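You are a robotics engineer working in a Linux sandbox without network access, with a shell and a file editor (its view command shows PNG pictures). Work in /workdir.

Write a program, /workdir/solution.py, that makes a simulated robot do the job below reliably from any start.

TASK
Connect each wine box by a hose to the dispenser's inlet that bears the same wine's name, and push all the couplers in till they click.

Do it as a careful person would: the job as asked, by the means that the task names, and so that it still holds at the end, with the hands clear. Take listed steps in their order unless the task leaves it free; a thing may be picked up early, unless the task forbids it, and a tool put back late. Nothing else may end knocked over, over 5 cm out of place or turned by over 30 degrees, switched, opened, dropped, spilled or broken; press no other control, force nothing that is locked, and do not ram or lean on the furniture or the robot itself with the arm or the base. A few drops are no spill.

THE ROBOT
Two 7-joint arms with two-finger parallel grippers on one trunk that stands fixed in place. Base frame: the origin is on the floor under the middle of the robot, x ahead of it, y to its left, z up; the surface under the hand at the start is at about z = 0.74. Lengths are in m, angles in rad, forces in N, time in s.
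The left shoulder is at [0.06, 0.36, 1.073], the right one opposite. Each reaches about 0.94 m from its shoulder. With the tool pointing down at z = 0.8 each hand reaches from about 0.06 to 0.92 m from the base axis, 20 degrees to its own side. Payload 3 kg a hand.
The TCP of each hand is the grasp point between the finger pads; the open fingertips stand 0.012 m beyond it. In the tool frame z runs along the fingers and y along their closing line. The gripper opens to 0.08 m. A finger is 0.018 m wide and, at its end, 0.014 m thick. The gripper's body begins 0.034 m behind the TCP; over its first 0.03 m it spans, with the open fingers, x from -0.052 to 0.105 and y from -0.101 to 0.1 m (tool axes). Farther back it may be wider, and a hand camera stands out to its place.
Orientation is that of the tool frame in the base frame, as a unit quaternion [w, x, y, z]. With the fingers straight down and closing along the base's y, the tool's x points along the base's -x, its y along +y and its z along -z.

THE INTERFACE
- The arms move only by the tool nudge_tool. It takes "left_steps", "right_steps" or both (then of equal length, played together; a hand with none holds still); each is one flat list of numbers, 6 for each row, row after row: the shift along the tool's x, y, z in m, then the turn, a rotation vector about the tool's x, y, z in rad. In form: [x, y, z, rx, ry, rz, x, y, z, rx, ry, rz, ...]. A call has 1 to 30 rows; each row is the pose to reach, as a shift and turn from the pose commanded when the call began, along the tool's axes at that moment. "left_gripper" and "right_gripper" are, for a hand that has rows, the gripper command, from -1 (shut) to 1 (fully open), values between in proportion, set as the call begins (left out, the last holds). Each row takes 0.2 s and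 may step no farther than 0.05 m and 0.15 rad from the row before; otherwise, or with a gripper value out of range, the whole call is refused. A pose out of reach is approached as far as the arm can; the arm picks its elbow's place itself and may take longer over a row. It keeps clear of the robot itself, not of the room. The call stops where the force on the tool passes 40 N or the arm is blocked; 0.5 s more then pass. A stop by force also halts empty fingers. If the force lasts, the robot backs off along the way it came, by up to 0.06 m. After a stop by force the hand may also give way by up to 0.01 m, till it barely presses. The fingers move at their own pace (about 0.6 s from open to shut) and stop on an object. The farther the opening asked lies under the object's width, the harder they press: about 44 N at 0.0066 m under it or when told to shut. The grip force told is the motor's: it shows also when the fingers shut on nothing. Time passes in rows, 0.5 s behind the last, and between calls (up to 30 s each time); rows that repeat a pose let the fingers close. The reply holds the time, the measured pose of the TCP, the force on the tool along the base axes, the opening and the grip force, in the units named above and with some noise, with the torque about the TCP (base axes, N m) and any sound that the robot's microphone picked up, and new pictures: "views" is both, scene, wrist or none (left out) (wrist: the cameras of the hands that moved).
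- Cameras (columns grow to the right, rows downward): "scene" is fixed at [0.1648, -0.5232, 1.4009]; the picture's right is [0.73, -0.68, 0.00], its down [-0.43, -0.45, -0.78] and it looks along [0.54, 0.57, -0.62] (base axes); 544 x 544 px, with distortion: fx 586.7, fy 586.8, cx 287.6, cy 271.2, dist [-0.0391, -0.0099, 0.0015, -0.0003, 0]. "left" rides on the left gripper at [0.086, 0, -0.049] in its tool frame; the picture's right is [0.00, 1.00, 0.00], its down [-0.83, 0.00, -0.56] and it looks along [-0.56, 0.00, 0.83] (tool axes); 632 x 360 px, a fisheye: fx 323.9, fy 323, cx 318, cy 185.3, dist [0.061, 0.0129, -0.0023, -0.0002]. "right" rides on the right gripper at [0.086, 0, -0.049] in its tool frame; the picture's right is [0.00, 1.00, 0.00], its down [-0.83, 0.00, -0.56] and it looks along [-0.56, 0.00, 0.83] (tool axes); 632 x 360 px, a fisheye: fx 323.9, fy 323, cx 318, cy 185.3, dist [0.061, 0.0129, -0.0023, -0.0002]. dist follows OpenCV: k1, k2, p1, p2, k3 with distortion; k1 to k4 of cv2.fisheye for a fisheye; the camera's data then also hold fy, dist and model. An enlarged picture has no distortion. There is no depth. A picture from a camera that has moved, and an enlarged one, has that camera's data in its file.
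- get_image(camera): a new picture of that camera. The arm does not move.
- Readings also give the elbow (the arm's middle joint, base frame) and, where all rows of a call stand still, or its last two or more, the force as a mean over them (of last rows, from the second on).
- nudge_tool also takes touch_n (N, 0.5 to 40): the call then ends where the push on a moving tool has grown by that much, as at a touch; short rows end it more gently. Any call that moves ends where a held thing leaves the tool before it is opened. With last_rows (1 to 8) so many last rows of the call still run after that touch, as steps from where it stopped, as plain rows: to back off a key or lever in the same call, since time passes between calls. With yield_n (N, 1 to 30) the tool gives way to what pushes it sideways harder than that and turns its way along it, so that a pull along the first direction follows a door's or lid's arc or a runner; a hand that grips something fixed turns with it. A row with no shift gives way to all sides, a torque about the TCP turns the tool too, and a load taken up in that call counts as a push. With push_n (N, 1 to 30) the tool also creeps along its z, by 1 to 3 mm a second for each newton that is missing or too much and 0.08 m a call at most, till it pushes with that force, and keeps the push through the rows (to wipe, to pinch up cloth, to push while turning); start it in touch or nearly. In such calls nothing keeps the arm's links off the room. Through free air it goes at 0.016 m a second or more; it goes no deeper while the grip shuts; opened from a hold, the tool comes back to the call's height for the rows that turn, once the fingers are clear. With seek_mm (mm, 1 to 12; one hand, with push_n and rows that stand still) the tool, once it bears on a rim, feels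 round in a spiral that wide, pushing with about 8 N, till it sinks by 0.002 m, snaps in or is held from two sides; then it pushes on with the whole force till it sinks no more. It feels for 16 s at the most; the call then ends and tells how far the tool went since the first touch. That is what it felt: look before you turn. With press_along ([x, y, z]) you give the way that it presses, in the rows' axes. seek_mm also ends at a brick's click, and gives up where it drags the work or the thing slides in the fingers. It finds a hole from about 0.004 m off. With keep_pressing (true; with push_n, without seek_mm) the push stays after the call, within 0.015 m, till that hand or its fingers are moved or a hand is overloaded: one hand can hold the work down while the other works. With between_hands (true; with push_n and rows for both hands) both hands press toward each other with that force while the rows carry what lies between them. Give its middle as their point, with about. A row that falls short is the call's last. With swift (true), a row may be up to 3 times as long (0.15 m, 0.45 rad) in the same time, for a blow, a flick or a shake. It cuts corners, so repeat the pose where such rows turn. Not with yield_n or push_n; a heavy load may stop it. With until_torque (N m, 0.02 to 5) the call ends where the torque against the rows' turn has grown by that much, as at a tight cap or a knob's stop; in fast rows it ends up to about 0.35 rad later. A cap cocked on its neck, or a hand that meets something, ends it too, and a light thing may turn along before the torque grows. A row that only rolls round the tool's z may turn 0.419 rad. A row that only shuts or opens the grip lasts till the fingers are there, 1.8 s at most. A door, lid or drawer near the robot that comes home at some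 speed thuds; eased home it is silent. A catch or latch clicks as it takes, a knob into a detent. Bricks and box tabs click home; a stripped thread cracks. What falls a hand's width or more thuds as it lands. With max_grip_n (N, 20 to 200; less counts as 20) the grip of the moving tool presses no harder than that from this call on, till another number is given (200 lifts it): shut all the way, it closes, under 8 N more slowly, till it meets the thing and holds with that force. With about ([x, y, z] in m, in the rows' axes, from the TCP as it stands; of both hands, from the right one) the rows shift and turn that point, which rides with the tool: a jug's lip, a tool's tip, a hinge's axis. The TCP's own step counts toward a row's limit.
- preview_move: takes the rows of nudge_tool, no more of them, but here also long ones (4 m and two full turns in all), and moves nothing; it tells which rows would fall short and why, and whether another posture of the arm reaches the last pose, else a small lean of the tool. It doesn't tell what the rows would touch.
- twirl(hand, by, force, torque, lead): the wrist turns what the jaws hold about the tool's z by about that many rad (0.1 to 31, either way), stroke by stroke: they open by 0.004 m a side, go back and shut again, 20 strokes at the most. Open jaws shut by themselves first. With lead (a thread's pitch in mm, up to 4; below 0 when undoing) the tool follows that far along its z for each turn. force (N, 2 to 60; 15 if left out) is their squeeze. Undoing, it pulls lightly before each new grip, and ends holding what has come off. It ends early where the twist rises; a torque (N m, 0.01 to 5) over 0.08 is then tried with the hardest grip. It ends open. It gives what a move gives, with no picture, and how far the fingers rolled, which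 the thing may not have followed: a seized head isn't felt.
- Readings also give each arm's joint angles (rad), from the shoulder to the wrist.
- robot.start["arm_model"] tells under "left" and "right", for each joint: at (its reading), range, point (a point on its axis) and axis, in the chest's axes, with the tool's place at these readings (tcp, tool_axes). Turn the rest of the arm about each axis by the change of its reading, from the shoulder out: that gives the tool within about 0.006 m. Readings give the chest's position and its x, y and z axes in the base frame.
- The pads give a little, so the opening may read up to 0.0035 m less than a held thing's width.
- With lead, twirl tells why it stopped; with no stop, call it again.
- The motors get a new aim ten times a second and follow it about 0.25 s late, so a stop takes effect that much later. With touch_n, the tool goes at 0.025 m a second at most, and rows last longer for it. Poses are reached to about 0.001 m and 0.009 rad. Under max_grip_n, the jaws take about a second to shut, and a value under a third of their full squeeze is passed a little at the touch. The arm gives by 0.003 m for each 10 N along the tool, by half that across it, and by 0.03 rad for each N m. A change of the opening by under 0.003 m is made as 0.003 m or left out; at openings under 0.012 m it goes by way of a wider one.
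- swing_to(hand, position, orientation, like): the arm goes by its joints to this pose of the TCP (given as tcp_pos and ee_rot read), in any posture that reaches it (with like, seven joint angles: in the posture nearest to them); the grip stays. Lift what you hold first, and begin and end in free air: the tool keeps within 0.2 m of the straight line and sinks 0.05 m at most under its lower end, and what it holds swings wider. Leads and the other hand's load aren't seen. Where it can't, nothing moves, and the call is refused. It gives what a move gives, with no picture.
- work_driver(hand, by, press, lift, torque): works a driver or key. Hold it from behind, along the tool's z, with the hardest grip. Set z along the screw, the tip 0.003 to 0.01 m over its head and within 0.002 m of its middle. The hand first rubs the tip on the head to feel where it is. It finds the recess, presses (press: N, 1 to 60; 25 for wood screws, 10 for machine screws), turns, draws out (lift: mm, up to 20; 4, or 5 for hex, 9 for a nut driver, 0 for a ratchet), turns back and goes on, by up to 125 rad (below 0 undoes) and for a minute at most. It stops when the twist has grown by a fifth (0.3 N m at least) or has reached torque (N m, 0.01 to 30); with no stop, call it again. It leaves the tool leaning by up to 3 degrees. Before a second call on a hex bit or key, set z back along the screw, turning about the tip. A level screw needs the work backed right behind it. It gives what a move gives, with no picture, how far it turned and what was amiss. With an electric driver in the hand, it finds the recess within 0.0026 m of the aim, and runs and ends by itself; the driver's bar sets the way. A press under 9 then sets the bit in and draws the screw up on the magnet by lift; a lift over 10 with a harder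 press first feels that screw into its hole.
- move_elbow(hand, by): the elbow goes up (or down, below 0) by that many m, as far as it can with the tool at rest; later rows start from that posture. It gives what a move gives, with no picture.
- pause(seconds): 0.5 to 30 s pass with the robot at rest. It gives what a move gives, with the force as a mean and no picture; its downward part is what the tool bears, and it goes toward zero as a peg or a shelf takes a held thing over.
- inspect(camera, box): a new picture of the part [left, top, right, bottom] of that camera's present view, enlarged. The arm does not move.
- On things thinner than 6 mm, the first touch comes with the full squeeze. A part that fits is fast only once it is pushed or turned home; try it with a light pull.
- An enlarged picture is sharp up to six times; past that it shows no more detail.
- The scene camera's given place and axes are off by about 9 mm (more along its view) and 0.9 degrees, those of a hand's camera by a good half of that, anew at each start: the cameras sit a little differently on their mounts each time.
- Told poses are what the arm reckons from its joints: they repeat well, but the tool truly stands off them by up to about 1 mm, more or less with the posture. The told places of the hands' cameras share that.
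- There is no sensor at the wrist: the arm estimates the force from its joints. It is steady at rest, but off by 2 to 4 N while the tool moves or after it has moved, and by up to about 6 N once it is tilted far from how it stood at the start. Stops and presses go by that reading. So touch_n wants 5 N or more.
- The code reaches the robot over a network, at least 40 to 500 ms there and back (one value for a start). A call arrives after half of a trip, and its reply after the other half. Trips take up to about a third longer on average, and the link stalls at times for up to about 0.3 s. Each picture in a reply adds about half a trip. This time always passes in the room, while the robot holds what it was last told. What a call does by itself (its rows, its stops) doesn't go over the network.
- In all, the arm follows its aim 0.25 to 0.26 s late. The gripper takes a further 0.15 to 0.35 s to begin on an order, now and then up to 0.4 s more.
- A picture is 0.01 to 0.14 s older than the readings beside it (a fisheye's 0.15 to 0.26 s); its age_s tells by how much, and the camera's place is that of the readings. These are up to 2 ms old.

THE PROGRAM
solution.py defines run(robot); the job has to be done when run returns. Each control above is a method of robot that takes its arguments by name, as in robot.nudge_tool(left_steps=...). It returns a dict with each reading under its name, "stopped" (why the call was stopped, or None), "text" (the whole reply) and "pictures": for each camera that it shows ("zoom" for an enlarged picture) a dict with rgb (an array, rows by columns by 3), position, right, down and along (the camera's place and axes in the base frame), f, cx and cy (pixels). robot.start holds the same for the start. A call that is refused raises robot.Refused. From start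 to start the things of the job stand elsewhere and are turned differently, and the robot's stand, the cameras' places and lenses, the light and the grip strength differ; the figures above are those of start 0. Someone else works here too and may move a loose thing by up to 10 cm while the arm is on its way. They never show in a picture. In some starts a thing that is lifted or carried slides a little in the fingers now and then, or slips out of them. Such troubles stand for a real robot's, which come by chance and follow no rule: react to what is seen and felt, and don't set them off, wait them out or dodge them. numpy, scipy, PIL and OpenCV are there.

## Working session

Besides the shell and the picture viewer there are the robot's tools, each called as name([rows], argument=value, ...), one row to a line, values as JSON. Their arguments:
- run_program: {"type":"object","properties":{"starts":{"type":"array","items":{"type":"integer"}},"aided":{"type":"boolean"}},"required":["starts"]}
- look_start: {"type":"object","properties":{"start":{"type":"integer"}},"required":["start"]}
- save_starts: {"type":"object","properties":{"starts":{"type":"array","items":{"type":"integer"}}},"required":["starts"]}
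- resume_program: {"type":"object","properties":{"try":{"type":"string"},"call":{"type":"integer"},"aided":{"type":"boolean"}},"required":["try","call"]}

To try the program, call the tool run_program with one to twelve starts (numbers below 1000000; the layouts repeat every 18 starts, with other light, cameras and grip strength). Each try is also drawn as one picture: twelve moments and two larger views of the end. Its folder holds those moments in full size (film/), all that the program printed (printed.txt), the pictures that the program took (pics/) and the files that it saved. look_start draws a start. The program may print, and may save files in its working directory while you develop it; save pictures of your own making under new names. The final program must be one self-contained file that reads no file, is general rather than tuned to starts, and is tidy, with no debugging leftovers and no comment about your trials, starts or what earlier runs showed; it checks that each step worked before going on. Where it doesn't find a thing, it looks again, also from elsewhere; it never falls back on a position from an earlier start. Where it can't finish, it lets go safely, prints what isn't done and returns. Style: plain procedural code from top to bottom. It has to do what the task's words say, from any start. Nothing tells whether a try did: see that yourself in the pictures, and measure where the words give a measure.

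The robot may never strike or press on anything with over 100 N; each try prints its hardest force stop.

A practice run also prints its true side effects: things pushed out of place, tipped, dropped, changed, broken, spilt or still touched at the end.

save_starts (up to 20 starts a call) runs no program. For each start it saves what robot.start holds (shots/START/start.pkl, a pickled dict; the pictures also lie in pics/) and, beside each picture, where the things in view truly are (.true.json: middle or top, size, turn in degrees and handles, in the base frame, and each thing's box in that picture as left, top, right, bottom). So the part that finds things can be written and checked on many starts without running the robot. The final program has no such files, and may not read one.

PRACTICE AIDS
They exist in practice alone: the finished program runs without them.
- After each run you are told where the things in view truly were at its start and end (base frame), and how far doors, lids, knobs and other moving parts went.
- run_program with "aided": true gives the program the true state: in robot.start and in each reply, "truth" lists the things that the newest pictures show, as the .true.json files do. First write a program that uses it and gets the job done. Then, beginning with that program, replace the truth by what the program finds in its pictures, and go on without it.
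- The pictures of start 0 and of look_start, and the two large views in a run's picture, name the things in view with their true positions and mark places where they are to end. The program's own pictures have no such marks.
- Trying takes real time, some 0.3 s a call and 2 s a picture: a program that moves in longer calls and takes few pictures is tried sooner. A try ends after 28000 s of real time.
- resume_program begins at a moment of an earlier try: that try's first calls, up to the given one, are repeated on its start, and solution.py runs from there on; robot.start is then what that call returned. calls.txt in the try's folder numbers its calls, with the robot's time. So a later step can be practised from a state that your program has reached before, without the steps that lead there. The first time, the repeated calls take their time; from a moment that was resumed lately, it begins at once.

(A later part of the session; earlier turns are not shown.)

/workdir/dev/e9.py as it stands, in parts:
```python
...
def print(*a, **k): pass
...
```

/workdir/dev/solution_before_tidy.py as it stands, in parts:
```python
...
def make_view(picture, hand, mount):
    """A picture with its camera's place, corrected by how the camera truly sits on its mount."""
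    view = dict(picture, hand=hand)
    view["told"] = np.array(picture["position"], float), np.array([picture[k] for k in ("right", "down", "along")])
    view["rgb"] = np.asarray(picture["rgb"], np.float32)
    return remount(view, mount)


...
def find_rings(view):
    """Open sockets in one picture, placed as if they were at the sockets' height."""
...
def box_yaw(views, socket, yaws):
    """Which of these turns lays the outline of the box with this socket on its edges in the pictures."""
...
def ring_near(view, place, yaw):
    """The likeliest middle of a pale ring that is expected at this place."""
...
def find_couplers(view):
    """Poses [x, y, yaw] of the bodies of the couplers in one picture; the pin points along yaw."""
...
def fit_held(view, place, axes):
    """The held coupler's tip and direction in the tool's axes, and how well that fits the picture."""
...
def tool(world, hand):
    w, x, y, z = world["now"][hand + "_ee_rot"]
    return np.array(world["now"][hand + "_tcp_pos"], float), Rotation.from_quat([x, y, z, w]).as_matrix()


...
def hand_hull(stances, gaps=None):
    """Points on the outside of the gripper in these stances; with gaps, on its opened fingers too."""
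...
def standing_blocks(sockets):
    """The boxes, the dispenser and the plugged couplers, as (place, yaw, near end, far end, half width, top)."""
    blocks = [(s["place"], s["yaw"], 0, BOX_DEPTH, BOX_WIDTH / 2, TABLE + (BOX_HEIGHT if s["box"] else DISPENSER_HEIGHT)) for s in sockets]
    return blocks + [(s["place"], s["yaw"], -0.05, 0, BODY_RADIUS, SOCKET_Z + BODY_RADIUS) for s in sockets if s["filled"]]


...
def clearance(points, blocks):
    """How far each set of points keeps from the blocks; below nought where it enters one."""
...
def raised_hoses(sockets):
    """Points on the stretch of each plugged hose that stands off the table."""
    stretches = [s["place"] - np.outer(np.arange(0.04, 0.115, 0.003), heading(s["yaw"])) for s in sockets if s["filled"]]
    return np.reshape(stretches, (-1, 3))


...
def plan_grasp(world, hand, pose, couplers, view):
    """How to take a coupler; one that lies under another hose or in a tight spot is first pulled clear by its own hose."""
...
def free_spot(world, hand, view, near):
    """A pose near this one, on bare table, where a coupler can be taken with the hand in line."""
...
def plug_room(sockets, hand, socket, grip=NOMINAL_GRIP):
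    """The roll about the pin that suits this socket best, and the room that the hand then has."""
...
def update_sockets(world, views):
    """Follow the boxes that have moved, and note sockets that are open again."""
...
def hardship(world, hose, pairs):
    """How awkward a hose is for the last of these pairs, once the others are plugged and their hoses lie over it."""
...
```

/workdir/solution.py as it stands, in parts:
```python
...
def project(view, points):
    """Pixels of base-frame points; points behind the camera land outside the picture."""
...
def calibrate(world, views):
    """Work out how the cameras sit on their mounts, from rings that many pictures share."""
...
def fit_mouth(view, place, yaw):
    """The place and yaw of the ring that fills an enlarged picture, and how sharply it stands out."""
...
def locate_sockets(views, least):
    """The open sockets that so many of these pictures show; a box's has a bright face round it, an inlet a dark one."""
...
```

```bash
cd /workdir && ls shots | head -30 && ls runs | tail -5 && ls runs/$(ls runs | tail -1) && cat > /tmp/cmp.py <<'EOF'
import importlib.util, numpy as np, pickle, ast, builtins
def load(p, n):
    s = importlib.util.spec_from_file_location(n, p); m = importlib.util.module_from_spec(s); s.loader.exec_module(m); return m
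A = load('/workdir/dev/solution_before_tidy.py', 'A'); B = load('/workdir/solution.py', 'B')
rng = np.random.default_rng(0)
st = np.column_stack([rng.uniform(.6,.8,50), rng.uniform(-.3,.3,50), rng.uniform(.75,.9,50), rng.uniform(-90,90,50), rng.uniform(20,50,50), rng.uniform(-10,10,50)])
socks = [dict(place=np.array([.79,y,.79]), yaw=yaw, box=b, filled=f) for y,yaw,b,f in ((.3,10,True,False),(.1,0,False,True),(.03,0,False,False),(-.3,-20,True,True))]
g = rng.uniform(.02,.08,50)
print(np.allclose(A.hand_hull(st,g), B.hand_hull(st,g)), np.allclose(A.clearance(A.hand_hull(st,g), A.standing_blocks(socks)), B.clearance(B.hand_hull(st,g), B.standing_blocks(socks))))
print(np.allclose(A.raised_hoses(socks), B.raised_hoses(socks)), B.raised_hoses([]).shape, A.plug_room(socks,'left',socks[0]), B.plug_room(socks,'left',socks[0]))
import glob
for p in sorted(glob.glob('/workdir/shots/*/start.pkl'))[:3]:
    s = pickle.load(open(p,'rb'))
    out = []
    for M in (A,B):
        v = M.make_view(s['pictures']['left'], 'left', np.zeros(6))
        w = dict(sockets=[dict(x) for x in socks], now=s, tried=[], spare=[])
        cs = M.find_couplers(v)
        r = [M.free_spot(w,'left',v,np.array([.66,.2,60.]))]
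        for c in (cs or [np.array([.66,.25,70.]), np.array([.62,.1,100.])]):
            pl = M.plan_grasp(w,'left',c,cs,v); r.append(np.r_[pl['stance'],pl['cost'],pl['pull']] if pl else np.zeros(1))
        r += M.find_rings(v); r.append([M.box_yaw([v], socks[0]['place'], np.arange(-50,50,.5))]); r.append(M.ring_near(v, socks[0]['place'], 5))
        M.update_sockets(w, [v]); r += [x['place'] for x in w['sockets']]
        r.append([M.hardship(w, [np.array([.66,.25,70.]), np.array([.62,-.3,-100.])], [{}])])
        r += list(M.fit_held(v, *M.tool(w,'left'))[:2])
        out.append(np.concatenate([np.ravel(x) for x in r]))
    print(p, len(cs), len(out[0]), np.allclose(*out))
# names that are used but not defined, and defined but not used
t = ast.parse(open('/workdir/solution.py').read())
used = {n.id for n in ast.walk(t) if isinstance(n, ast.Name) and isinstance(n.ctx, ast.Load)}
stored = {n.id for n in ast.walk(t) if isinstance(n, ast.Name) and isinstance(n.ctx, ast.Store)} | {a.arg for a in ast.walk(t) if isinstance(a, ast.arg)} | {n.name for n in ast.walk(t) if isinstance(n, ast.FunctionDef)}
print('undefined', used - stored - set(dir(B)) - set(dir(builtins)))
print('unused', {n for n in dir(B) if not n.startswith('__')} - used)
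EOF
python3 /tmp/cmp.py
```

```text
0
1
10
11
12
13
14
15
16
17
2
3
4
5
6
7
8
9
040_start168
040_start173
041_start168
041_start173
042_start164
calls.txt
film
film.png
grip001.pkl
grip002.pkl
grip003.pkl
grip005.pkl
grip007.pkl
grip008.pkl
grip010.pkl
grip011.pkl
grip012.pkl
grip014.pkl
grip016.pkl
grip017.pkl
grip018.pkl
grip020.pkl
grip022.pkl
grip023.pkl
grip024.pkl
grip026.pkl
log.txt
pics
printed.txt
ring004.pkl
ring006.pkl
ring009.pkl
ring013.pkl
ring015.pkl
ring019.pkl
ring021.pkl
ring025.pkl
ring027.pkl
solution.py
True True
True (0, 3) (np.int64(0), np.float64(0.01993156634603832)) (np.int64(0), np.float64(0.01993156634603832))
/workdir/shots/0/start.pkl 5 90 True
/workdir/shots/1/start.pkl 6 95 True
/workdir/shots/10/start.pkl 8 107 True
undefined {'refusal'}
unused {'run'}
```

run_program(starts=[500000,500001,500002,500003,500004,500005,500006,500007,500008], aided=false)

```text
start 500000: the program ran to its end; ended at 844 s after 306 calls; force stops 0; side effects: none; picture: runs/043_start500000/film.png
truly, at the start (base frame, m): wine hose middle [0.563, 0.082, 0.744]; hose coupler middle [0.565, 0.378, 0.749], turned 0.0 degrees; hose coupler middle [0.561, -0.215, 0.749], turned 0.0 degrees; wine hose middle [0.605, -0.036, 0.744]; hose coupler middle [0.63, 0.259, 0.749], turned -5.0 degrees; hose coupler middle [0.581, -0.332, 0.749], turned -5.0 degrees; wine hose middle [0.66, -0.08, 0.744]; hose coupler middle [0.681, 0.216, 0.749], turned -4.0 degrees; hose coupler middle [0.64, -0.376, 0.749], turned -4.0 degrees; wine hose middle [0.699, 0.061, 0.744]; hose coupler middle [0.708, 0.358, 0.749], turned -2.0 degrees; hose coupler middle [0.69, -0.235, 0.749], turned -2.0 degrees; red wine box middle [0.831, 0.273, 0.807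], turned -87.0 degrees; tawny wine box middle [0.858, -0.308, 0.807], turned -86.0 degrees; rose wine box middle [0.875, -0.185, 0.807], turned -91.0 degrees
truly, at the end (base frame, m): wine hose middle [0.635, -0.039, 0.763]; hose coupler middle [0.776, 0.085, 0.79], turned -87.0 degrees; hose coupler middle [0.777, -0.184, 0.79], turned 97.0 degrees; wine hose middle [0.633, -0.183, 0.764]; hose coupler middle [0.776, -0.055, 0.79], turned -88.0 degrees; hose coupler middle [0.775, -0.311, 0.79], turned 95.0 degrees; wine hose middle [0.657, 0.21, 0.773]; hose coupler middle [0.777, 0.406, 0.79], turned -91.0 degrees; hose coupler middle [0.776, 0.015, 0.79], turned 89.0 degrees; wine hose middle [0.626, 0.196, 0.762]; hose coupler middle [0.775, 0.271, 0.79], turned -86.0 degrees; hose coupler middle [0.776, 0.155, 0.79], turned 99.0 degrees; rose wine box middle [0.875, -0.185, 0.807], turned -91.0 degrees; red wine box middle [0.874, 0.276, 0.807], turned -87.0 degrees; tawny wine box middle [0.874, -0.306, 0.807], turned -87.0 degrees; white wine box middle [0.876, 0.406, 0.807], turned -90.0 degrees
Done: every box is connected to its inlet, and each coupler has clicked.

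start 500001: the program ran to its end; ended at 911 s after 338 calls; force stops 0; side effects: none; picture: runs/043_start500001/film.png
truly, at the start (base frame, m): wine hose middle [0.565, -0.001, 0.744]; hose coupler middle [0.57, 0.296, 0.749], turned -1.0 degrees; hose coupler middle [0.561, -0.297, 0.749], turned -1.0 degrees; wine hose middle [0.629, 0.067, 0.744]; hose coupler middle [0.634, 0.364, 0.749], turned -1.0 degrees; hose coupler middle [0.624, -0.229, 0.749], turned -1.0 degrees; wine hose middle [0.66, -0.069, 0.744]; hose coupler middle [0.687, 0.227, 0.749], turned -5.0 degrees; hose coupler middle [0.633, -0.364, 0.749], turned -5.0 degrees; wine hose middle [0.718, 0.14, 0.744]; hose coupler middle [0.715, 0.437, 0.749], turned 0.0 degrees; hose coupler middle [0.721, -0.156, 0.749], turned 1.0 degrees; white wine box middle [0.843, 0.414, 0.807], turned -80.0 degrees; red wine box middle [0.875, 0.28, 0.807], turned -90.0 degrees
truly, at the end (base frame, m): wine hose middle [0.633, -0.048, 0.762]; hose coupler middle [0.776, 0.085, 0.79], turned -89.0 degrees; hose coupler middle [0.774, -0.181, 0.789], turned 99.0 degrees; wine hose middle [0.651, 0.203, 0.771]; hose coupler middle [0.772, 0.403, 0.79], turned -80.0 degrees; hose coupler middle [0.776, 0.015, 0.79], turned 91.0 degrees; wine hose middle [0.634, -0.187, 0.764]; hose coupler middle [0.776, -0.055, 0.79], turned -87.0 degrees; hose coupler middle [0.777, -0.316, 0.79], turned 91.0 degrees; wine hose middle [0.627, 0.204, 0.762]; hose coupler middle [0.777, 0.28, 0.79], turned -89.0 degrees; hose coupler middle [0.776, 0.154, 0.79], turned 95.0 degrees; rose wine box middle [0.873, -0.175, 0.807], turned -86.0 degrees; red wine box middle [0.876, 0.279, 0.807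], turned -90.0 degrees; tawny wine box middle [0.876, -0.316, 0.807], turned -90.0 degrees; white wine box middle [0.869, 0.419, 0.807], turned -81.0 degrees
Done: every box is connected to its inlet, and each coupler has clicked.

start 500002: the program ran to its end; ended at 888 s after 315 calls; force stops 0; side effects: none; picture: runs/043_start500002/film.png
truly, at the start (base frame, m): wine hose middle [0.555, 0.013, 0.745]; hose coupler middle [0.591, 0.3, 0.75], turned -29.0 degrees; hose coupler middle [0.568, -0.28, 0.749], turned -1.0 degrees; wine hose middle [0.584, 0.126, 0.744]; hose coupler middle [0.562, 0.42, 0.749], turned -1.0 degrees; hose coupler middle [0.61, -0.168, 0.749], turned 5.0 degrees; wine hose middle [0.663, -0.059, 0.744]; hose coupler middle [0.672, 0.237, 0.749], turned -2.0 degrees; hose coupler middle [0.654, -0.356, 0.749], turned -2.0 degrees; wine hose middle [0.736, 0.082, 0.744]; hose coupler middle [0.736, 0.378, 0.749], turned 0.0 degrees; hose coupler middle [0.736, -0.215, 0.749], turned 0.0 degrees; rose wine box middle [0.869, -0.18, 0.807], turned -89.0 degrees; tawny wine box middle [0.866, -0.326, 0.807], turned -94.0 degrees
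truly, at the end (base frame, m): wine hose middle [0.634, -0.039, 0.762]; hose coupler middle [0.776, 0.085, 0.79], turned -88.0 degrees; hose coupler middle [0.777, -0.178, 0.789], turned 95.0 degrees; wine hose middle [0.658, 0.213, 0.773]; hose coupler middle [0.776, 0.412, 0.79], turned -89.0 degrees; hose coupler middle [0.776, 0.015, 0.79], turned 90.0 degrees; wine hose middle [0.634, -0.189, 0.764]; hose coupler middle [0.776, -0.055, 0.79], turned -89.0 degrees; hose coupler middle [0.775, -0.322, 0.79], turned 89.0 degrees; wine hose middle [0.625, 0.207, 0.762]; hose coupler middle [0.775, 0.269, 0.79], turned -87.0 degrees; hose coupler middle [0.776, 0.154, 0.79], turned 95.0 degrees; red wine box middle [0.874, 0.274, 0.807], turned -88.0 degrees; rose wine box middle [0.876, -0.179, 0.807], turned -90.0 degrees; tawny wine box middle [0.874, -0.327, 0.807], turned -92.0 degrees; white wine box middle [0.875, 0.415, 0.807], turned -89.0 degrees
Done: every box is connected to its inlet, and each coupler has clicked.

start 500003: the program ran to its end; ended at 859 s after 316 calls; force stops 0; side effects: none; picture: runs/043_start500003/film.png
truly, at the start (base frame, m): wine hose middle [0.599, -0.064, 0.744]; hose coupler middle [0.595, 0.233, 0.749], turned 1.0 degrees; hose coupler middle [0.603, -0.36, 0.749], turned 1.0 degrees; wine hose middle [0.652, 0.066, 0.744]; hose coupler middle [0.676, 0.362, 0.749], turned -5.0 degrees; hose coupler middle [0.628, -0.229, 0.749], turned -5.0 degrees; wine hose middle [0.688, -0.11, 0.744]; hose coupler middle [0.677, 0.187, 0.749], turned 2.0 degrees; hose coupler middle [0.7, -0.406, 0.749], turned 2.0 degrees; wine hose middle [0.72, 0.045, 0.744]; hose coupler middle [0.726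, 0.341, 0.749], turned -1.0 degrees; hose coupler middle [0.712, -0.252, 0.749], turned -1.0 degrees; red wine box middle [0.853, 0.227, 0.807], turned -90.0 degrees; rose wine box middle [0.838, -0.226, 0.807], turned -102.0 degrees
truly, at the end (base frame, m): wine hose middle [0.631, -0.221, 0.765]; hose coupler middle [0.776, -0.105, 0.79], turned -89.0 degrees; hose coupler middle [0.771, -0.371, 0.79], turned 79.0 degrees; wine hose middle [0.65, 0.15, 0.771]; hose coupler middle [0.771, 0.353, 0.79], turned -76.0 degrees; hose coupler middle [0.776, -0.035, 0.79], turned 91.0 degrees; wine hose middle [0.63, -0.081, 0.762]; hose coupler middle [0.776, 0.035, 0.79], turned -86.0 degrees; hose coupler middle [0.772, -0.215, 0.79], turned 82.0 degrees; wine hose middle [0.626, 0.162, 0.762]; hose coupler middle [0.777, 0.228, 0.79], turned -88.0 degrees; hose coupler middle [0.776, 0.105, 0.79], turned 93.0 degrees; rose wine box middle [0.869, -0.231, 0.807], turned -99.0 degrees; red wine box middle [0.876, 0.228, 0.807], turned -90.0 degrees; white wine box middle [0.867, 0.377, 0.807], turned -76.0 degrees; tawny wine box middle [0.869, -0.387, 0.807], turned -99.0 degrees
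Done: every box is connected to its inlet, and each coupler has clicked.

start 500004: the program ran to its end; ended at 970 s after 344 calls; force stops 0; side effects: none; picture: runs/043_start500004/film.png
truly, at the start (base frame, m): wine hose middle [0.581, -0.015, 0.744]; hose coupler middle [0.563, 0.281, 0.749], turned 4.0 degrees; hose coupler middle [0.6, -0.311, 0.749], turned 4.0 degrees; wine hose middle [0.636, 0.108, 0.744]; hose coupler middle [0.632, 0.404, 0.749], turned 1.0 degrees; hose coupler middle [0.64, -0.189, 0.749], turned 1.0 degrees; wine hose middle [0.719, 0.003, 0.744]; hose coupler middle [0.742, 0.298, 0.749], turned -4.0 degrees; hose coupler middle [0.678, -0.291, 0.749], turned -10.0 degrees; wine hose middle [0.725, 0.087, 0.747]; hose coupler middle [0.721, 0.374, 0.749], turned 177.0 degrees; hose coupler middle [0.864, -0.118, 0.749], turned 80.0 degrees; red wine box middle [0.875, 0.28, 0.807], turned -90.0 degrees; white wine box middle [0.867, 0.418, 0.807], turned -86.0 degrees; rose wine box middle [0.838, -0.179, 0.807], turned -90.0 degrees
truly, at the end (base frame, m): wine hose middle [0.633, -0.046, 0.765]; hose coupler middle [0.776, 0.085, 0.789], turned -83.0 degrees; hose coupler middle [0.777, -0.18, 0.79], turned 92.0 degrees; wine hose middle [0.633, -0.174, 0.763]; hose coupler middle [0.776, -0.055, 0.789], turned -84.0 degrees; hose coupler middle [0.774, -0.314, 0.79], turned 86.0 degrees; wine hose middle [0.628, 0.211, 0.765]; hose coupler middle [0.777, 0.28, 0.79], turned -87.0 degrees; hose coupler middle [0.776, 0.155, 0.789], turned 116.0 degrees; wine hose middle [0.657, 0.212, 0.777]; hose coupler middle [0.776, 0.417, 0.79], turned -88.0 degrees; hose coupler middle [0.776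, 0.015, 0.79], turned -91.0 degrees; rose wine box middle [0.876, -0.18, 0.807], turned -90.0 degrees; red wine box middle [0.876, 0.28, 0.807], turned -90.0 degrees; tawny wine box middle [0.872, -0.322, 0.807], turned -95.0 degrees; white wine box middle [0.874, 0.42, 0.807], turned -88.0 degrees
Done: every box is connected to its inlet, and each coupler has clicked.

start 500005: the program ran to its end; ended at 949 s after 333 calls; force stops 0; side effects: none; picture: runs/043_start500005/film.png
truly, at the start (base frame, m): wine hose middle [0.563, -0.006, 0.744]; hose coupler middle [0.565, 0.291, 0.749], turned 0.0 degrees; hose coupler middle [0.561, -0.302, 0.749], turned 0.0 degrees; wine hose middle [0.634, 0.071, 0.746]; hose coupler middle [0.584, 0.36, 0.749], turned 4.0 degrees; hose coupler middle [0.749, -0.2, 0.749], turned 24.0 degrees; wine hose middle [0.653, -0.055, 0.745]; hose coupler middle [0.699, 0.237, 0.749], turned -25.0 degrees; hose coupler middle [0.624, -0.35, 0.749], turned -6.0 degrees; wine hose middle [0.692, 0.047, 0.744]; hose coupler middle [0.645, 0.34, 0.749], turned 8.0 degrees; hose coupler middle [0.731, -0.247, 0.749], turned 8.0 degrees; rose wine box middle [0.858, -0.217, 0.807], turned -91.0 degrees; tawny wine box middle [0.86, -0.363, 0.807], turned -91.0 degrees
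truly, at the end (base frame, m): wine hose middle [0.632, -0.087, 0.762]; hose coupler middle [0.776, 0.035, 0.79], turned -86.0 degrees; hose coupler middle [0.777, -0.217, 0.79], turned 93.0 degrees; wine hose middle [0.658, 0.165, 0.773]; hose coupler middle [0.773, 0.372, 0.79], turned -83.0 degrees; hose coupler middle [0.776, -0.035, 0.79], turned 91.0 degrees; wine hose middle [0.635, -0.23, 0.764]; hose coupler middle [0.776, -0.105, 0.79], turned 88.0 degrees; hose coupler middle [0.777, -0.364, 0.79], turned 90.0 degrees; wine hose middle [0.627, 0.157, 0.762]; hose coupler middle [0.777, 0.231, 0.79], turned -89.0 degrees; hose coupler middle [0.776, 0.104, 0.79], turned 93.0 degrees; red wine box middle [0.876, 0.231, 0.807], turned -90.0 degrees; rose wine box middle [0.876, -0.217, 0.807], turned -90.0 degrees; tawny wine box middle [0.876, -0.364, 0.807], turned -90.0 degrees; white wine box middle [0.871, 0.383, 0.807], turned -84.0 degrees
Done: every box is connected to its inlet, and each coupler has clicked.

start 500006: the program ran to its end; ended at 940 s after 324 calls; force stops 0; side effects: none; picture: runs/043_start500006/film.png
truly, at the start (base frame, m): wine hose middle [0.631, -0.181, 0.746]; hose coupler middle [0.768, 0.066, 0.749], turned -48.0 degrees; hose coupler middle [0.625, -0.463, 0.749], turned 16.0 degrees; wine hose middle [0.717, 0.085, 0.744]; hose coupler middle [0.695, 0.38, 0.749], turned 4.0 degrees; hose coupler middle [0.74, -0.21, 0.749], turned 4.0 degrees; wine hose middle [0.671, -0.136, 0.746]; hose coupler middle [0.639, 0.159, 0.749], turned 5.0 degrees; hose coupler middle [0.688, -0.432, 0.749], turned -2.0 degrees; wine hose middle [0.627, -0.015, 0.745]; hose coupler middle [0.646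, 0.277, 0.749], turned 5.0 degrees; hose coupler middle [0.524, -0.284, 0.749], turned -39.0 degrees; white wine box middle [0.84, 0.317, 0.807], turned -75.0 degrees; red wine box middle [0.875, 0.18, 0.807], turned -90.0 degrees
truly, at the end (base frame, m): wine hose middle [0.649, 0.103, 0.77]; hose coupler middle [0.771, 0.3, 0.79], turned -79.0 degrees; hose coupler middle [0.776, -0.085, 0.79], turned 91.0 degrees; wine hose middle [0.628, 0.115, 0.762]; hose coupler middle [0.777, 0.18, 0.79], turned -88.0 degrees; hose coupler middle [0.776, 0.054, 0.79], turned 94.0 degrees; wine hose middle [0.633, -0.287, 0.764]; hose coupler middle [0.776, -0.155, 0.79], turned -89.0 degrees; hose coupler middle [0.775, -0.407, 0.79], turned 95.0 degrees; wine hose middle [0.634, -0.142, 0.762]; hose coupler middle [0.776, -0.015, 0.79], turned -85.0 degrees; hose coupler middle [0.777, -0.273, 0.79], turned 93.0 degrees; red wine box middle [0.876, 0.179, 0.807], turned -90.0 degrees; rose wine box middle [0.876, -0.273, 0.807], turned -90.0 degrees; white wine box middle [0.868, 0.319, 0.807], turned -79.0 degrees; tawny wine box middle [0.873, -0.401, 0.807], turned -87.0 degrees
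Done: every box is connected to its inlet, and each coupler has clicked.

start 500007: the program ran to its end; ended at 1915 s after 620 calls; force stops 0; side effects: none; picture: runs/043_start500007/film.png
truly, at the start (base frame, m): wine hose middle [0.586, -0.004, 0.745]; hose coupler middle [0.602, 0.291, 0.749], turned -8.0 degrees; hose coupler middle [0.596, -0.299, 0.749], turned 2.0 degrees; wine hose middle [0.582, 0.071, 0.746]; hose coupler middle [0.575, 0.365, 0.749], turned -3.0 degrees; hose coupler middle [0.648, -0.216, 0.749], turned 20.0 degrees; wine hose middle [0.668, 0.04, 0.744]; hose coupler middle [0.675, 0.337, 0.749], turned -1.0 degrees; hose coupler middle [0.666, -0.257, 0.749], turned 2.0 degrees; wine hose middle [0.701, 0.111, 0.744]; hose coupler middle [0.694, 0.408, 0.749], turned 1.0 degrees; hose coupler middle [0.708, -0.185, 0.749], turned 1.0 degrees; tawny wine box middle [0.817, -0.323, 0.807], turned -98.0 degrees; rose wine box middle [0.87, -0.175, 0.807], turned -90.0 degrees
truly, at the end (base frame, m): wine hose middle [0.625, -0.004, 0.745]; hose coupler middle [0.633, 0.292, 0.75], turned -170.0 degrees; hose coupler middle [0.622, -0.301, 0.75], turned -172.0 degrees; wine hose middle [0.544, 0.072, 0.739]; hose coupler middle [0.6, 0.298, 0.749], turned 152.0 degrees; hose coupler middle [0.683, 0.047, 0.749], turned 147.0 degrees; wine hose middle [0.678, 0.042, 0.744]; hose coupler middle [0.674, 0.338, 0.749], turned 3.0 degrees; hose coupler middle [0.665, -0.253, 0.749], turned -1.0 degrees; wine hose middle [0.516, 0.286, 0.732]; hose coupler middle [0.624, 0.491, 0.749], turned 132.0 degrees; hose coupler middle [0.667, 0.156, 0.75], turned 92.0 degrees; red wine box middle [0.873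, 0.271, 0.807], turned -86.0 degrees; rose wine box middle [0.875, -0.175, 0.807], turned -90.0 degrees; tawny wine box middle [0.868, -0.33, 0.807], turned -97.0 degrees; white wine box middle [0.864, 0.448, 0.807], turned -69.0 degrees
Not done: the box at y = 0.27 m is not connected to its inlet.
Not done: the box at y = -0.18 m is not connected to its inlet.
Not done: the box at y = -0.32 m is not connected to its inlet.
Not done: the box at y = 0.42 m is not connected to its inlet.

start 500008: the program ran to its end; ended at 843 s after 333 calls; force stops 0; side effects: none; picture: runs/043_start500008/film.png
truly, at the start (base frame, m): wine hose middle [0.579, -0.027, 0.744]; hose coupler middle [0.593, 0.269, 0.749], turned -3.0 degrees; hose coupler middle [0.566, -0.323, 0.749], turned -3.0 degrees; wine hose middle [0.61, 0.112, 0.745]; hose coupler middle [0.612, 0.409, 0.749], turned 2.0 degrees; hose coupler middle [0.64, -0.182, 0.749], turned 2.0 degrees; wine hose middle [0.645, -0.022, 0.744]; hose coupler middle [0.648, 0.27, 0.749], turned 9.0 degrees; hose coupler middle [0.615, -0.314, 0.749], turned 0.0 degrees; wine hose middle [0.748, 0.15, 0.744]; hose coupler middle [0.742, 0.447, 0.749], turned 1.0 degrees; hose coupler middle [0.754, -0.146, 0.749], turned 1.0 degrees; red wine box middle [0.851, 0.276, 0.807], turned -96.0 degrees; white wine box middle [0.86, 0.407, 0.807], turned -93.0 degrees; tawny wine box middle [0.842, -0.314, 0.807], turned -92.0 degrees; rose wine box middle [0.866, -0.187, 0.807], turned -90.0 degrees
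truly, at the end (base frame, m): wine hose middle [0.632, -0.176, 0.764]; hose coupler middle [0.776, -0.055, 0.79], turned -87.0 degrees; hose coupler middle [0.776, -0.313, 0.79], turned 89.0 degrees; wine hose middle [0.658, 0.216, 0.773]; hose coupler middle [0.776, 0.41, 0.79], turned -93.0 degrees; hose coupler middle [0.776, 0.015, 0.79], turned 90.0 degrees; wine hose middle [0.637, -0.055, 0.761]; hose coupler middle [0.776, 0.085, 0.79], turned -87.0 degrees; hose coupler middle [0.777, -0.186, 0.79], turned 93.0 degrees; wine hose middle [0.626, 0.207, 0.762]; hose coupler middle [0.777, 0.271, 0.79], turned -89.0 degrees; hose coupler middle [0.776, 0.155, 0.79], turned 96.0 degrees; rose wine box middle [0.876, -0.186, 0.807], turned -90.0 degrees; red wine box middle [0.876, 0.271, 0.807], turned -90.0 degrees; tawny wine box middle [0.875, -0.315, 0.807], turned -91.0 degrees; white wine box middle [0.874, 0.406, 0.807], turned -92.0 degrees
Done: every box is connected to its inlet, and each coupler has clicked.
```

View /workdir/runs/043_start500007/film.png

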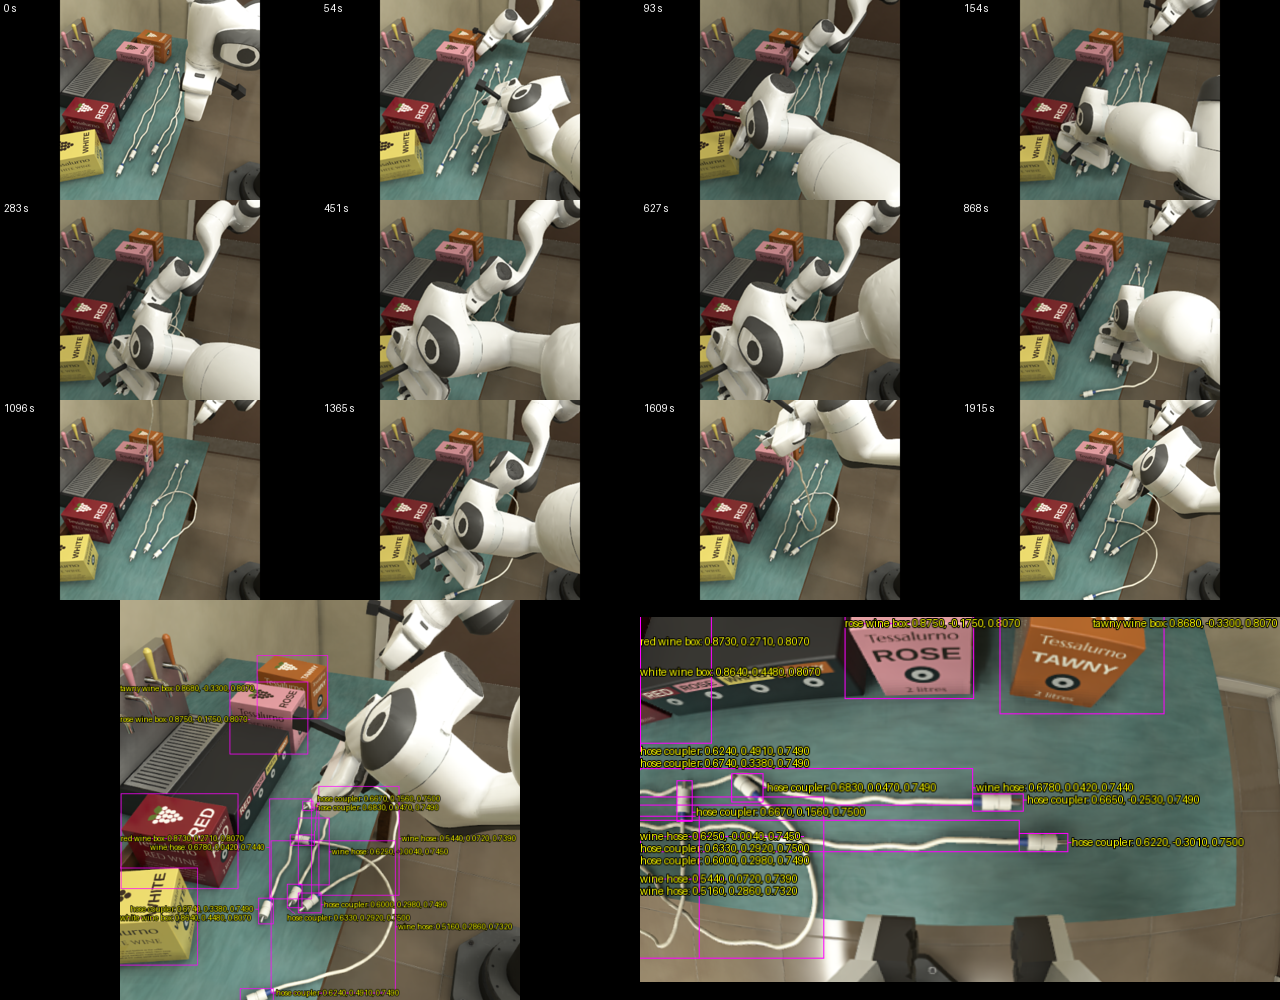

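```bash
cd /workdir && ls runs/043_start500007 runs/043_start500007/pics | head -60; head -80 runs/043_start500007/calls.txt | cut -c1-200; cat dev/debug.py; cat log.sh brief.sh; cat dev/mont.py
```

```text
runs/043_start500007:
calls.txt
film
film.png
pics
printed.txt
solution.py

runs/043_start500007/pics:
000_left.json
000_left.png
000_right.json
000_right.png
000_scene.json
000_scene.png
002_left.json
002_left.png
003_right.json
003_right.png
006_left.json
006_left.png
007_right.json
007_right.png
010_left.json
010_left.png
011_right.json
011_right.png
018_left.json
018_left.png
019_right.json
019_right.png
022_left.json
022_left.png
023_right.json
023_right.png
064_left.json
064_left.png
065_right.json
065_right.png
076_left.json
076_left.png
077_right.json
077_right.png
080_left.json
080_left.png
089_zoom.json
089_zoom.png
097_right.json
097_right.png
104_right.json
104_right.png
106_right.json
106_right.png
108_right.json
108_right.png
111_right.json
111_right.png
119_zoom.json
119_zoom.png
124_zoom.json
1 2.4 s nudge_tool
2 2.8 s get_image
3 3.4 s get_image
4 6.0 s nudge_tool
5 6.5 s get_image
6 7.1 s get_image
7 11.7 s nudge_tool
8 12.2 s get_image
9 12.8 s get_image
10 18.4 s nudge_tool
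11 21.7 s swing_to
12 25.0 s swing_to
13 26.7 s nudge_tool
14 27.2 s get_image
15 27.8 s get_image
16 30.2 s nudge_tool
17 30.6 s get_image
18 31.3 s get_image
19 42.9 s nudge_tool
20 47.9 s nudge_tool
21 53.8 s nudge_tool
22 55.0 s nudge_tool
23 56.9 s nudge_tool
24 62.0 s nudge_tool
25 65.7 s nudge_tool
26 66.8 s nudge_tool
27 68.4 s nudge_tool
28 69.5 s nudge_tool
29 74.6 s nudge_tool
30 77.6 s nudge_tool
31 78.8 s nudge_tool
32 80.4 s nudge_tool
33 82.2 s nudge_tool
34 87.2 s nudge_tool
35 90.2 s nudge_tool
36 91.3 s nudge_tool
37 92.9 s nudge_tool
38 94.1 s nudge_tool
39 99.1 s nudge_tool
40 101.6 s nudge_tool
41 108.1 s nudge_tool
42 109.3 s nudge_tool
43 110.9 s nudge_tool
44 112.4 s nudge_tool
45 115.5 s nudge_tool
46 118.0 s nudge_tool
47 118.5 s get_image
48 119.1 s get_image
49 122.5 s nudge_tool
50 127.6 s nudge_tool
51 130.4 s nudge_tool
52 131.6 s nudge_tool
53 134.0 s nudge_tool
54 135.9 s nudge_tool
55 137.7 s nudge_tool
56 138.1 s get_image
57 138.8 s get_image
58 145.6 s nudge_tool
59 146.1 s get_image
60 148.1 s nudge_tool
61 154.2 s nudge_tool
62 156.6 s nudge_tool
63 158.7 s nudge_tool
64 160.4 s nudge_tool
65 162.6 s nudge_tool
66 163.0 s inspect
67 166.8 s nudge_tool
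68 169.3 s nudge_tool
69 171.6 s nudge_tool
70 175.8 s nudge_tool
71 205.8 s nudge_tool
72 206.3 s get_image
73 208.5 s nudge_tool
74 211.5 s nudge_tool
75 215.0 s nudge_tool
76 225.7 s nudge_tool
77 229.3 s nudge_tool
78 229.7 s get_image
79 232.2 s nudge_tool
80 232.7 s get_image


import pickle
np.set_printoptions(precision=3, suppress=True, linewidth=200)
DEBUG = {"calls": 0, "n": 0, "clock": 0, "log": open("log.txt", "w")}
def fmt(a):
    if isinstance(a, (float, np.floating)): return "%.3f" % a if abs(a) < 1 else "%.1f" % a
    if isinstance(a, np.ndarray) and a.ndim == 1: return "[" + " ".join(fmt(float(v)) for v in a) + "]"
    if isinstance(a, list): return "[" + " ".join(fmt(v) for v in a) + "]"
    if isinstance(a, tuple): return "(" + " ".join(fmt(v) for v in a) + ")"
    return str(a)
def say(*a):
    print("%5.0f" % DEBUG["clock"], *[fmt(v) for v in a], file=DEBUG["log"], flush=True)
def keep(name, *things):
    DEBUG["n"] += 1
    things = [dict(t, rgb=t["rgb"].astype(np.uint8)) if isinstance(t, dict) and "rgb" in t else t for t in things]
    pickle.dump(things, open("%s%03d.pkl" % (name, DEBUG["n"]), "wb"))
def trace(world, rows, options, reply):
    DEBUG["clock"] = reply["clock"]
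    heard = [l for l in reply["text"].splitlines() if l.startswith("heard")]
    short = [l[38:] for l in reply["text"].splitlines() if "short" in l]
    if reply["stopped"] or heard or short:
        say("   !", *rows, [stance(world, h) for h in rows], (reply["stopped"] or "")[:70], heard, [l[:110] for l in short])
#!/bin/bash
# log.sh run start [all]: the log without the routine lines
f=/workdir/runs/$1_start$2/log.txt
sed -E 's/stopped in row.*hand\): the force on the tool changed.*/touch/; s/np.float64//g; s/\{.push_n.: 28, .yield_n.: 3\} //; s/ 35.0 0.000\]/]/' $f | { if [ -n "$3" ]; then cat; else grep -vE "\[\[0.7[4-7][0-9] [-0-9.]+ 0.(79|80)[0-9] .*touch$|heard: snap\] \[\]|look down|swing|elbow|^ *[0-9]+ (plug|socket|landed|slid -[3-9]|ease|shut gently 0.01[67]|shut 0.01[67])|moved \[\] length|way \[-?0\.[0-9]+ -?0\.[0-9]+\] match 0.[56].*gap 16|push short -1[34].*snap$"; fi; } | cut -c1-${W:-135}
#!/bin/bash
# brief.sh run start: only the unusual lines
./log.sh $1 $2 | grep -vE "offers|hangs True|grip .*match 0.[4-7]|push short -1[3-9].*snap$|cost 0\.[0-9]+ twist|\(0\.[0-9]+ 0\)" | cut -c1-${W:-125}
import sys, glob, os
from PIL import Image
# mont.py out cols scale files...
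out, cols, scale = sys.argv[1], int(sys.argv[2]), float(sys.argv[3])
ims=[Image.open(f).convert('RGB') for f in sys.argv[4:]]
ims=[i.resize((int(i.width*scale),int(i.height*scale)),Image.LANCZOS) for i in ims]
rows=[ims[i:i+cols] for i in range(0,len(ims),cols)]
W=max(sum(i.width for i in r) for r in rows); H=sum(max(i.height for i in r) for r in rows)
M=Image.new('RGB',(W,H)); y=0
for r in rows:
    x=0
    for i in r: M.paste(i,(x,y)); x+=i.width
    y+=max(i.height for i in r)
M.save(out)
```

```bash
cd /workdir && P=runs/043_start500007/pics; ls $P/*.png | xargs -n1 basename | sed 's/.png//' | tr '\n' ' '; sed -n 80,175p runs/043_start500007/calls.txt | awk '{printf "%s:%s:%s ", $1,$2,substr($4,1,5)}'; python3 dev/mont.py v/m.png 4 0.5 $(ls $P/*.png | sed -n 14,41p)
```

```text
000_left 000_right 000_scene 002_left 003_right 006_left 007_right 010_left 011_right 018_left 019_right 022_left 023_right 064_left 065_right 076_left 077_right 080_left 089_zoom 097_right 104_right 106_right 108_right 111_right 119_zoom 124_zoom 125_right 126_zoom 127_left 133_right 142_left 143_right 145_left 153_zoom 162_right 170_right 172_right 174_right 176_right 178_right 180_right 188_zoom 192_zoom 194_right 195_zoom 196_left 201_right 211_left 212_right 214_left 222_zoom 231_right 237_right 239_right 242_right 249_zoom 254_zoom 255_right 256_zoom 257_left 262_right 272_left 273_right 275_left 282_zoom 291_right 297_right 299_right 301_right 303_right 305_right 308_right 315_zoom 319_zoom 320_right 321_zoom 322_left 328_right 337_left 338_right 340_left 348_zoom 355_right 361_right 363_right 365_right 372_zoom 377_zoom 378_right 379_zoom 380_left 385_right 393_left 394_right 397_left 404_zoom 412_right 418_right 420_right 422_right 424_right 431_zoom 436_zoom 437_right 438_zoom 439_left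 444_right 453_left 454_right 456_left 464_zoom 471_right 478_right 480_right 482_right 489_zoom 493_zoom 494_right 495_zoom 496_left 501_right 510_left 511_right 513_left 520_zoom 528_right 534_right 536_right 538_right 545_zoom 549_zoom 550_right 551_zoom 552_left 558_right 567_left 568_right 570_left 577_zoom 585_right 593_right 595_right 597_right 604_zoom 609_zoom 610_right 611_zoom 612_left 617_right 627_left 628_right 630_left 637_zoom 645_right 651_right 653_right 655_right 662_zoom 666_zoom 667_right 668_zoom 669_left 675_right 683_left 684_right 80:232.7:get_i 81:234.9:nudge 82:235.4:get_i 83:239.7:nudge 84:240.2:get_i 85:242.2:nudge 86:248.4:nudge 87:250.7:nudge 88:252.6:nudge 89:254.3:nudge 90:256.4:nudge 91:256.9:inspe 92:261.4:nudge 93:268.3:nudge 94:270.5:nudge 95:270.9:inspe 96:273.4:get_i 97:274.1:inspe 98:274.9:get_i 99:282.8:nudge 100:286.6:nudge 101:287.9:nudge 102:289.7:nudge 103:290.1:get_i 104:292.6:nudge 105:295.7:nudge 106:299.8:nudge 107:301.3:nudge 108:303.1:nudge 109:306.1:nudge 110:307.8:nudge 111:308.3:get_i 112:308.9:get_i 113:315.2:nudge 114:315.6:get_i 115:317.7:nudge 116:323.8:nudge 117:325.9:nudge 118:327.9:nudge 119:329.5:nudge 120:331.7:nudge 121:332.1:inspe 122:336.6:nudge 123:339.1:nudge 124:341.3:nudge 125:345.5:nudge 126:362.2:nudge 127:379.0:nudge 128:379.5:get_i 129:381.7:nudge 130:384.7:nudge 131:388.2:nudge 132:398.9:nudge 133:402.6:nudge 134:403.0:get_i 135:405.3:nudge 136:405.7:get_i 137:408.1:nudge 138:408.6:get_i 139:411.1:nudge 140:411.6:get_i 141:414.1:nudge 142:414.5:get_i 143:419.9:nudge 144:420.4:get_i 145:422.4:nudge 146:428.3:nudge 147:430.7:nudge 148:432.6:nudge 149:434.3:nudge 150:436.4:nudge 151:436.9:inspe 152:441.1:nudge 153:448.6:nudge 154:450.6:nudge 155:451.1:inspe 156:453.5:get_i 157:454.2:inspe 158:454.9:get_i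 159:462.5:nudge 160:466.3:nudge 161:467.6:nudge 162:469.4:nudge 163:469.8:get_i 164:472.1:nudge 165:475.5:nudge 166:479.4:nudge 167:480.8:nudge 168:482.5:nudge 169:486.2:nudge 170:488.8:swing 171:490.5:nudge 172:491.0:get_i 173:491.6:get_i 174:498.6:nudge 175:499.0:get_i 
```

View /workdir/v/m.png

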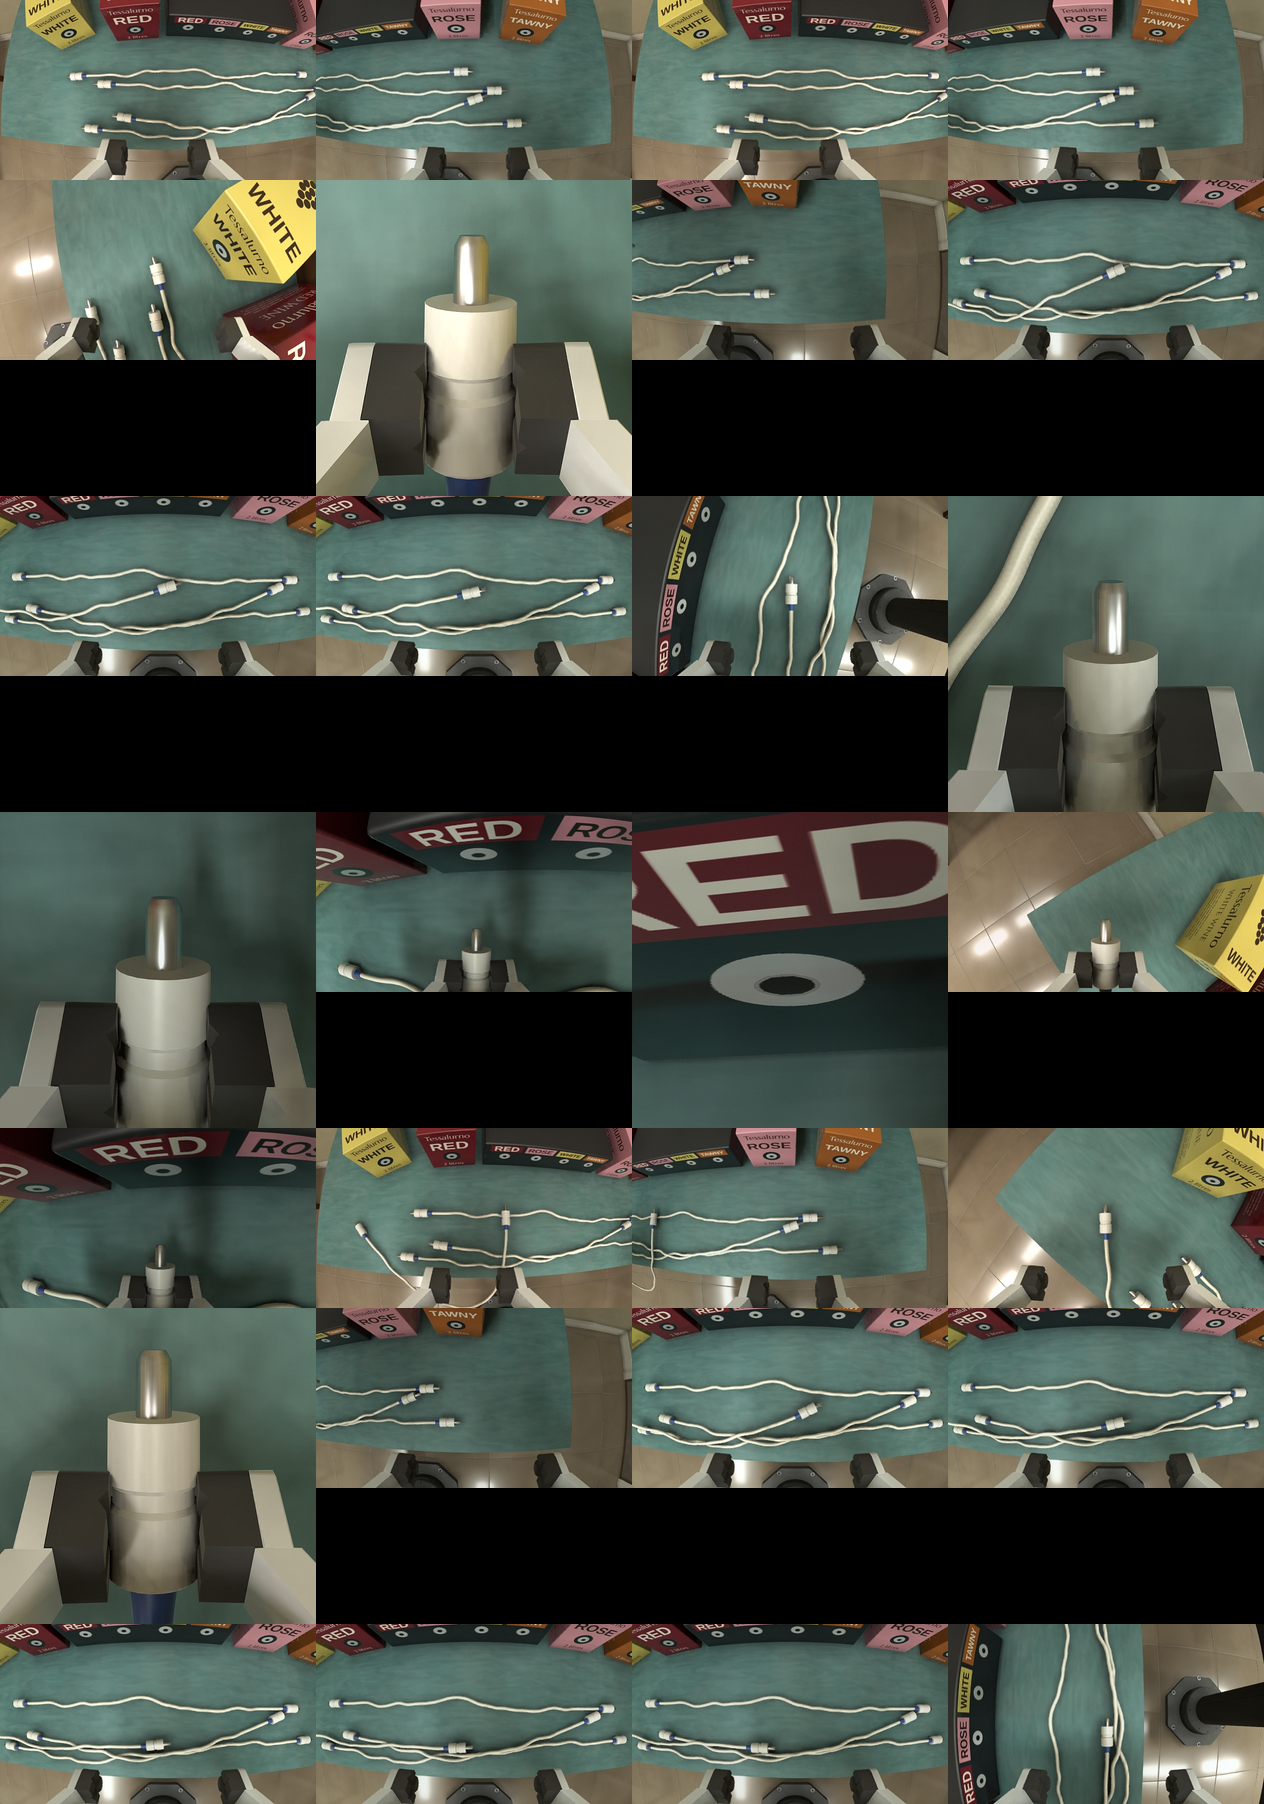

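```bash
cd /workdir && cat runs/043_start500007/pics/126_zoom.json; echo; cat runs/043_start500007/pics/125_right.json; echo; cat > dev/replay.py <<'EOF'
import sys, json, glob, os, numpy as np, importlib.util
from PIL import Image
np.set_printoptions(precision=4, suppress=True, linewidth=160)
def load(p, n='S'):
    s = importlib.util.spec_from_file_location(n, p); m = importlib.util.module_from_spec(s); s.loader.exec_module(m); return m
def pic(path):
    d = json.load(open(path[:-4] + '.json')); d['rgb'] = np.array(Image.open(path).convert('RGB')); return d
def first(S, run):
    files = sorted(f for f in glob.glob(run + '/pics/*.png') if 'scene' not in f)[:12]
    views = [S.make_view(pic(f), 'left' if 'left' in f else 'right', np.zeros(6)) for f in files]
    world = dict(mount={h: np.zeros(6) for h in S.SIDE})
    S.calibrate(world, views); world['sockets'] = S.locate_sockets(views[8:], 2)
    return world, views
EOF
cat > /tmp/r1.py <<'EOF'
exec(open('/workdir/dev/replay.py').read())
S = load('/workdir/solution.py'); run = '/workdir/runs/043_start500007'
world, views = first(S, run)
print(world['mount'])
for s in world['sockets']: print(s['place'], s['yaw'], s['box'])
sock = max([s for s in world['sockets'] if not s['box']], key=lambda s: s['place'][1])
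for a, b in ((125,126),(194,195),(255,256),(320,321),(378,379)):
    v = S.make_view(pic(f'{run}/pics/{a}_right.png'), 'right', world['mount']['right'])
    z = S.make_view(pic(f'{run}/pics/{b}_zoom.png'), 'right', world['mount']['right'])
    ring = S.ring_near(v, sock['place'], sock['yaw'])
    print(ring, S.project(z, ring), S.fit_mouth(z, ring, sock['yaw']))
EOF
python3 /tmp/r1.py
```

```text
{"position": [0.7569, 0.1353, 0.8823], "right": [-0.0079, -0.9795, -0.2016], "down": [-0.9997, 0.0121, -0.0195], "along": [0.0216, 0.2014, -0.9792], "f": 1300.2, "cx": 279.6, "cy": 753.8, "age_s": 0.192}
{"position": [0.7569, 0.1353, 0.8823], "right": [-0.008, -0.9795, -0.2016], "down": [-0.9997, 0.0121, -0.0195], "along": [0.0216, 0.2015, -0.9792], "f": 323.9, "cx": 318.0, "cy": 185.3, "fy": 323.0, "dist": [0.061, 0.0129, -0.0023, -0.0002], "model": "fisheye", "age_s": 0.188}
{'left': array([-0.0005,  0.0023, -0.0044, -0.0012,  0.0153, -0.0053]), 'right': array([ 0.0006, -0.0036, -0.0039, -0.0085, -0.0087, -0.0055])}
[ 0.7326 -0.3146  0.79  ] -7.5 True
[0.7695 0.3894 0.79  ] 29.5 True
[0.7825 0.2643 0.79  ] 4.0 True
[ 0.7851 -0.1771  0.79  ] -0.5 True
[0.7894 0.1539 0.79  ] 0.0 False
[0.7896 0.0835 0.79  ] 0.0 False
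[0.7896 0.0133 0.79  ] 0.0 False
[ 0.7897 -0.057   0.79  ] 0.0 False
[0.793  0.1523 0.79  ] [307.31   338.5819] (array([0.7912, 0.1512, 0.7949]), np.float64(-0.016348824529596215), np.float32(0.5671145))
[0.793  0.1523 0.79  ] [321.9706 340.2779] (array([0.7909, 0.1514, 0.7951]), np.float64(-0.02643059584228618), np.float32(0.5719185))
[0.793  0.1523 0.79  ] [314.4096 342.7885] (array([0.791 , 0.1512, 0.7952]), np.float64(0.01676891783113085), np.float32(0.5679239))
[0.793  0.1523 0.79  ] [318.0729 338.0213] (array([0.7909, 0.1515, 0.7952]), np.float64(-0.04737963720751355), np.float32(0.57007885))
[0.793  0.1523 0.79  ] [308.1047 344.6371] (array([0.791 , 0.1514, 0.7952]), np.float64(-0.05271965226698077), np.float32(0.5602456))
```

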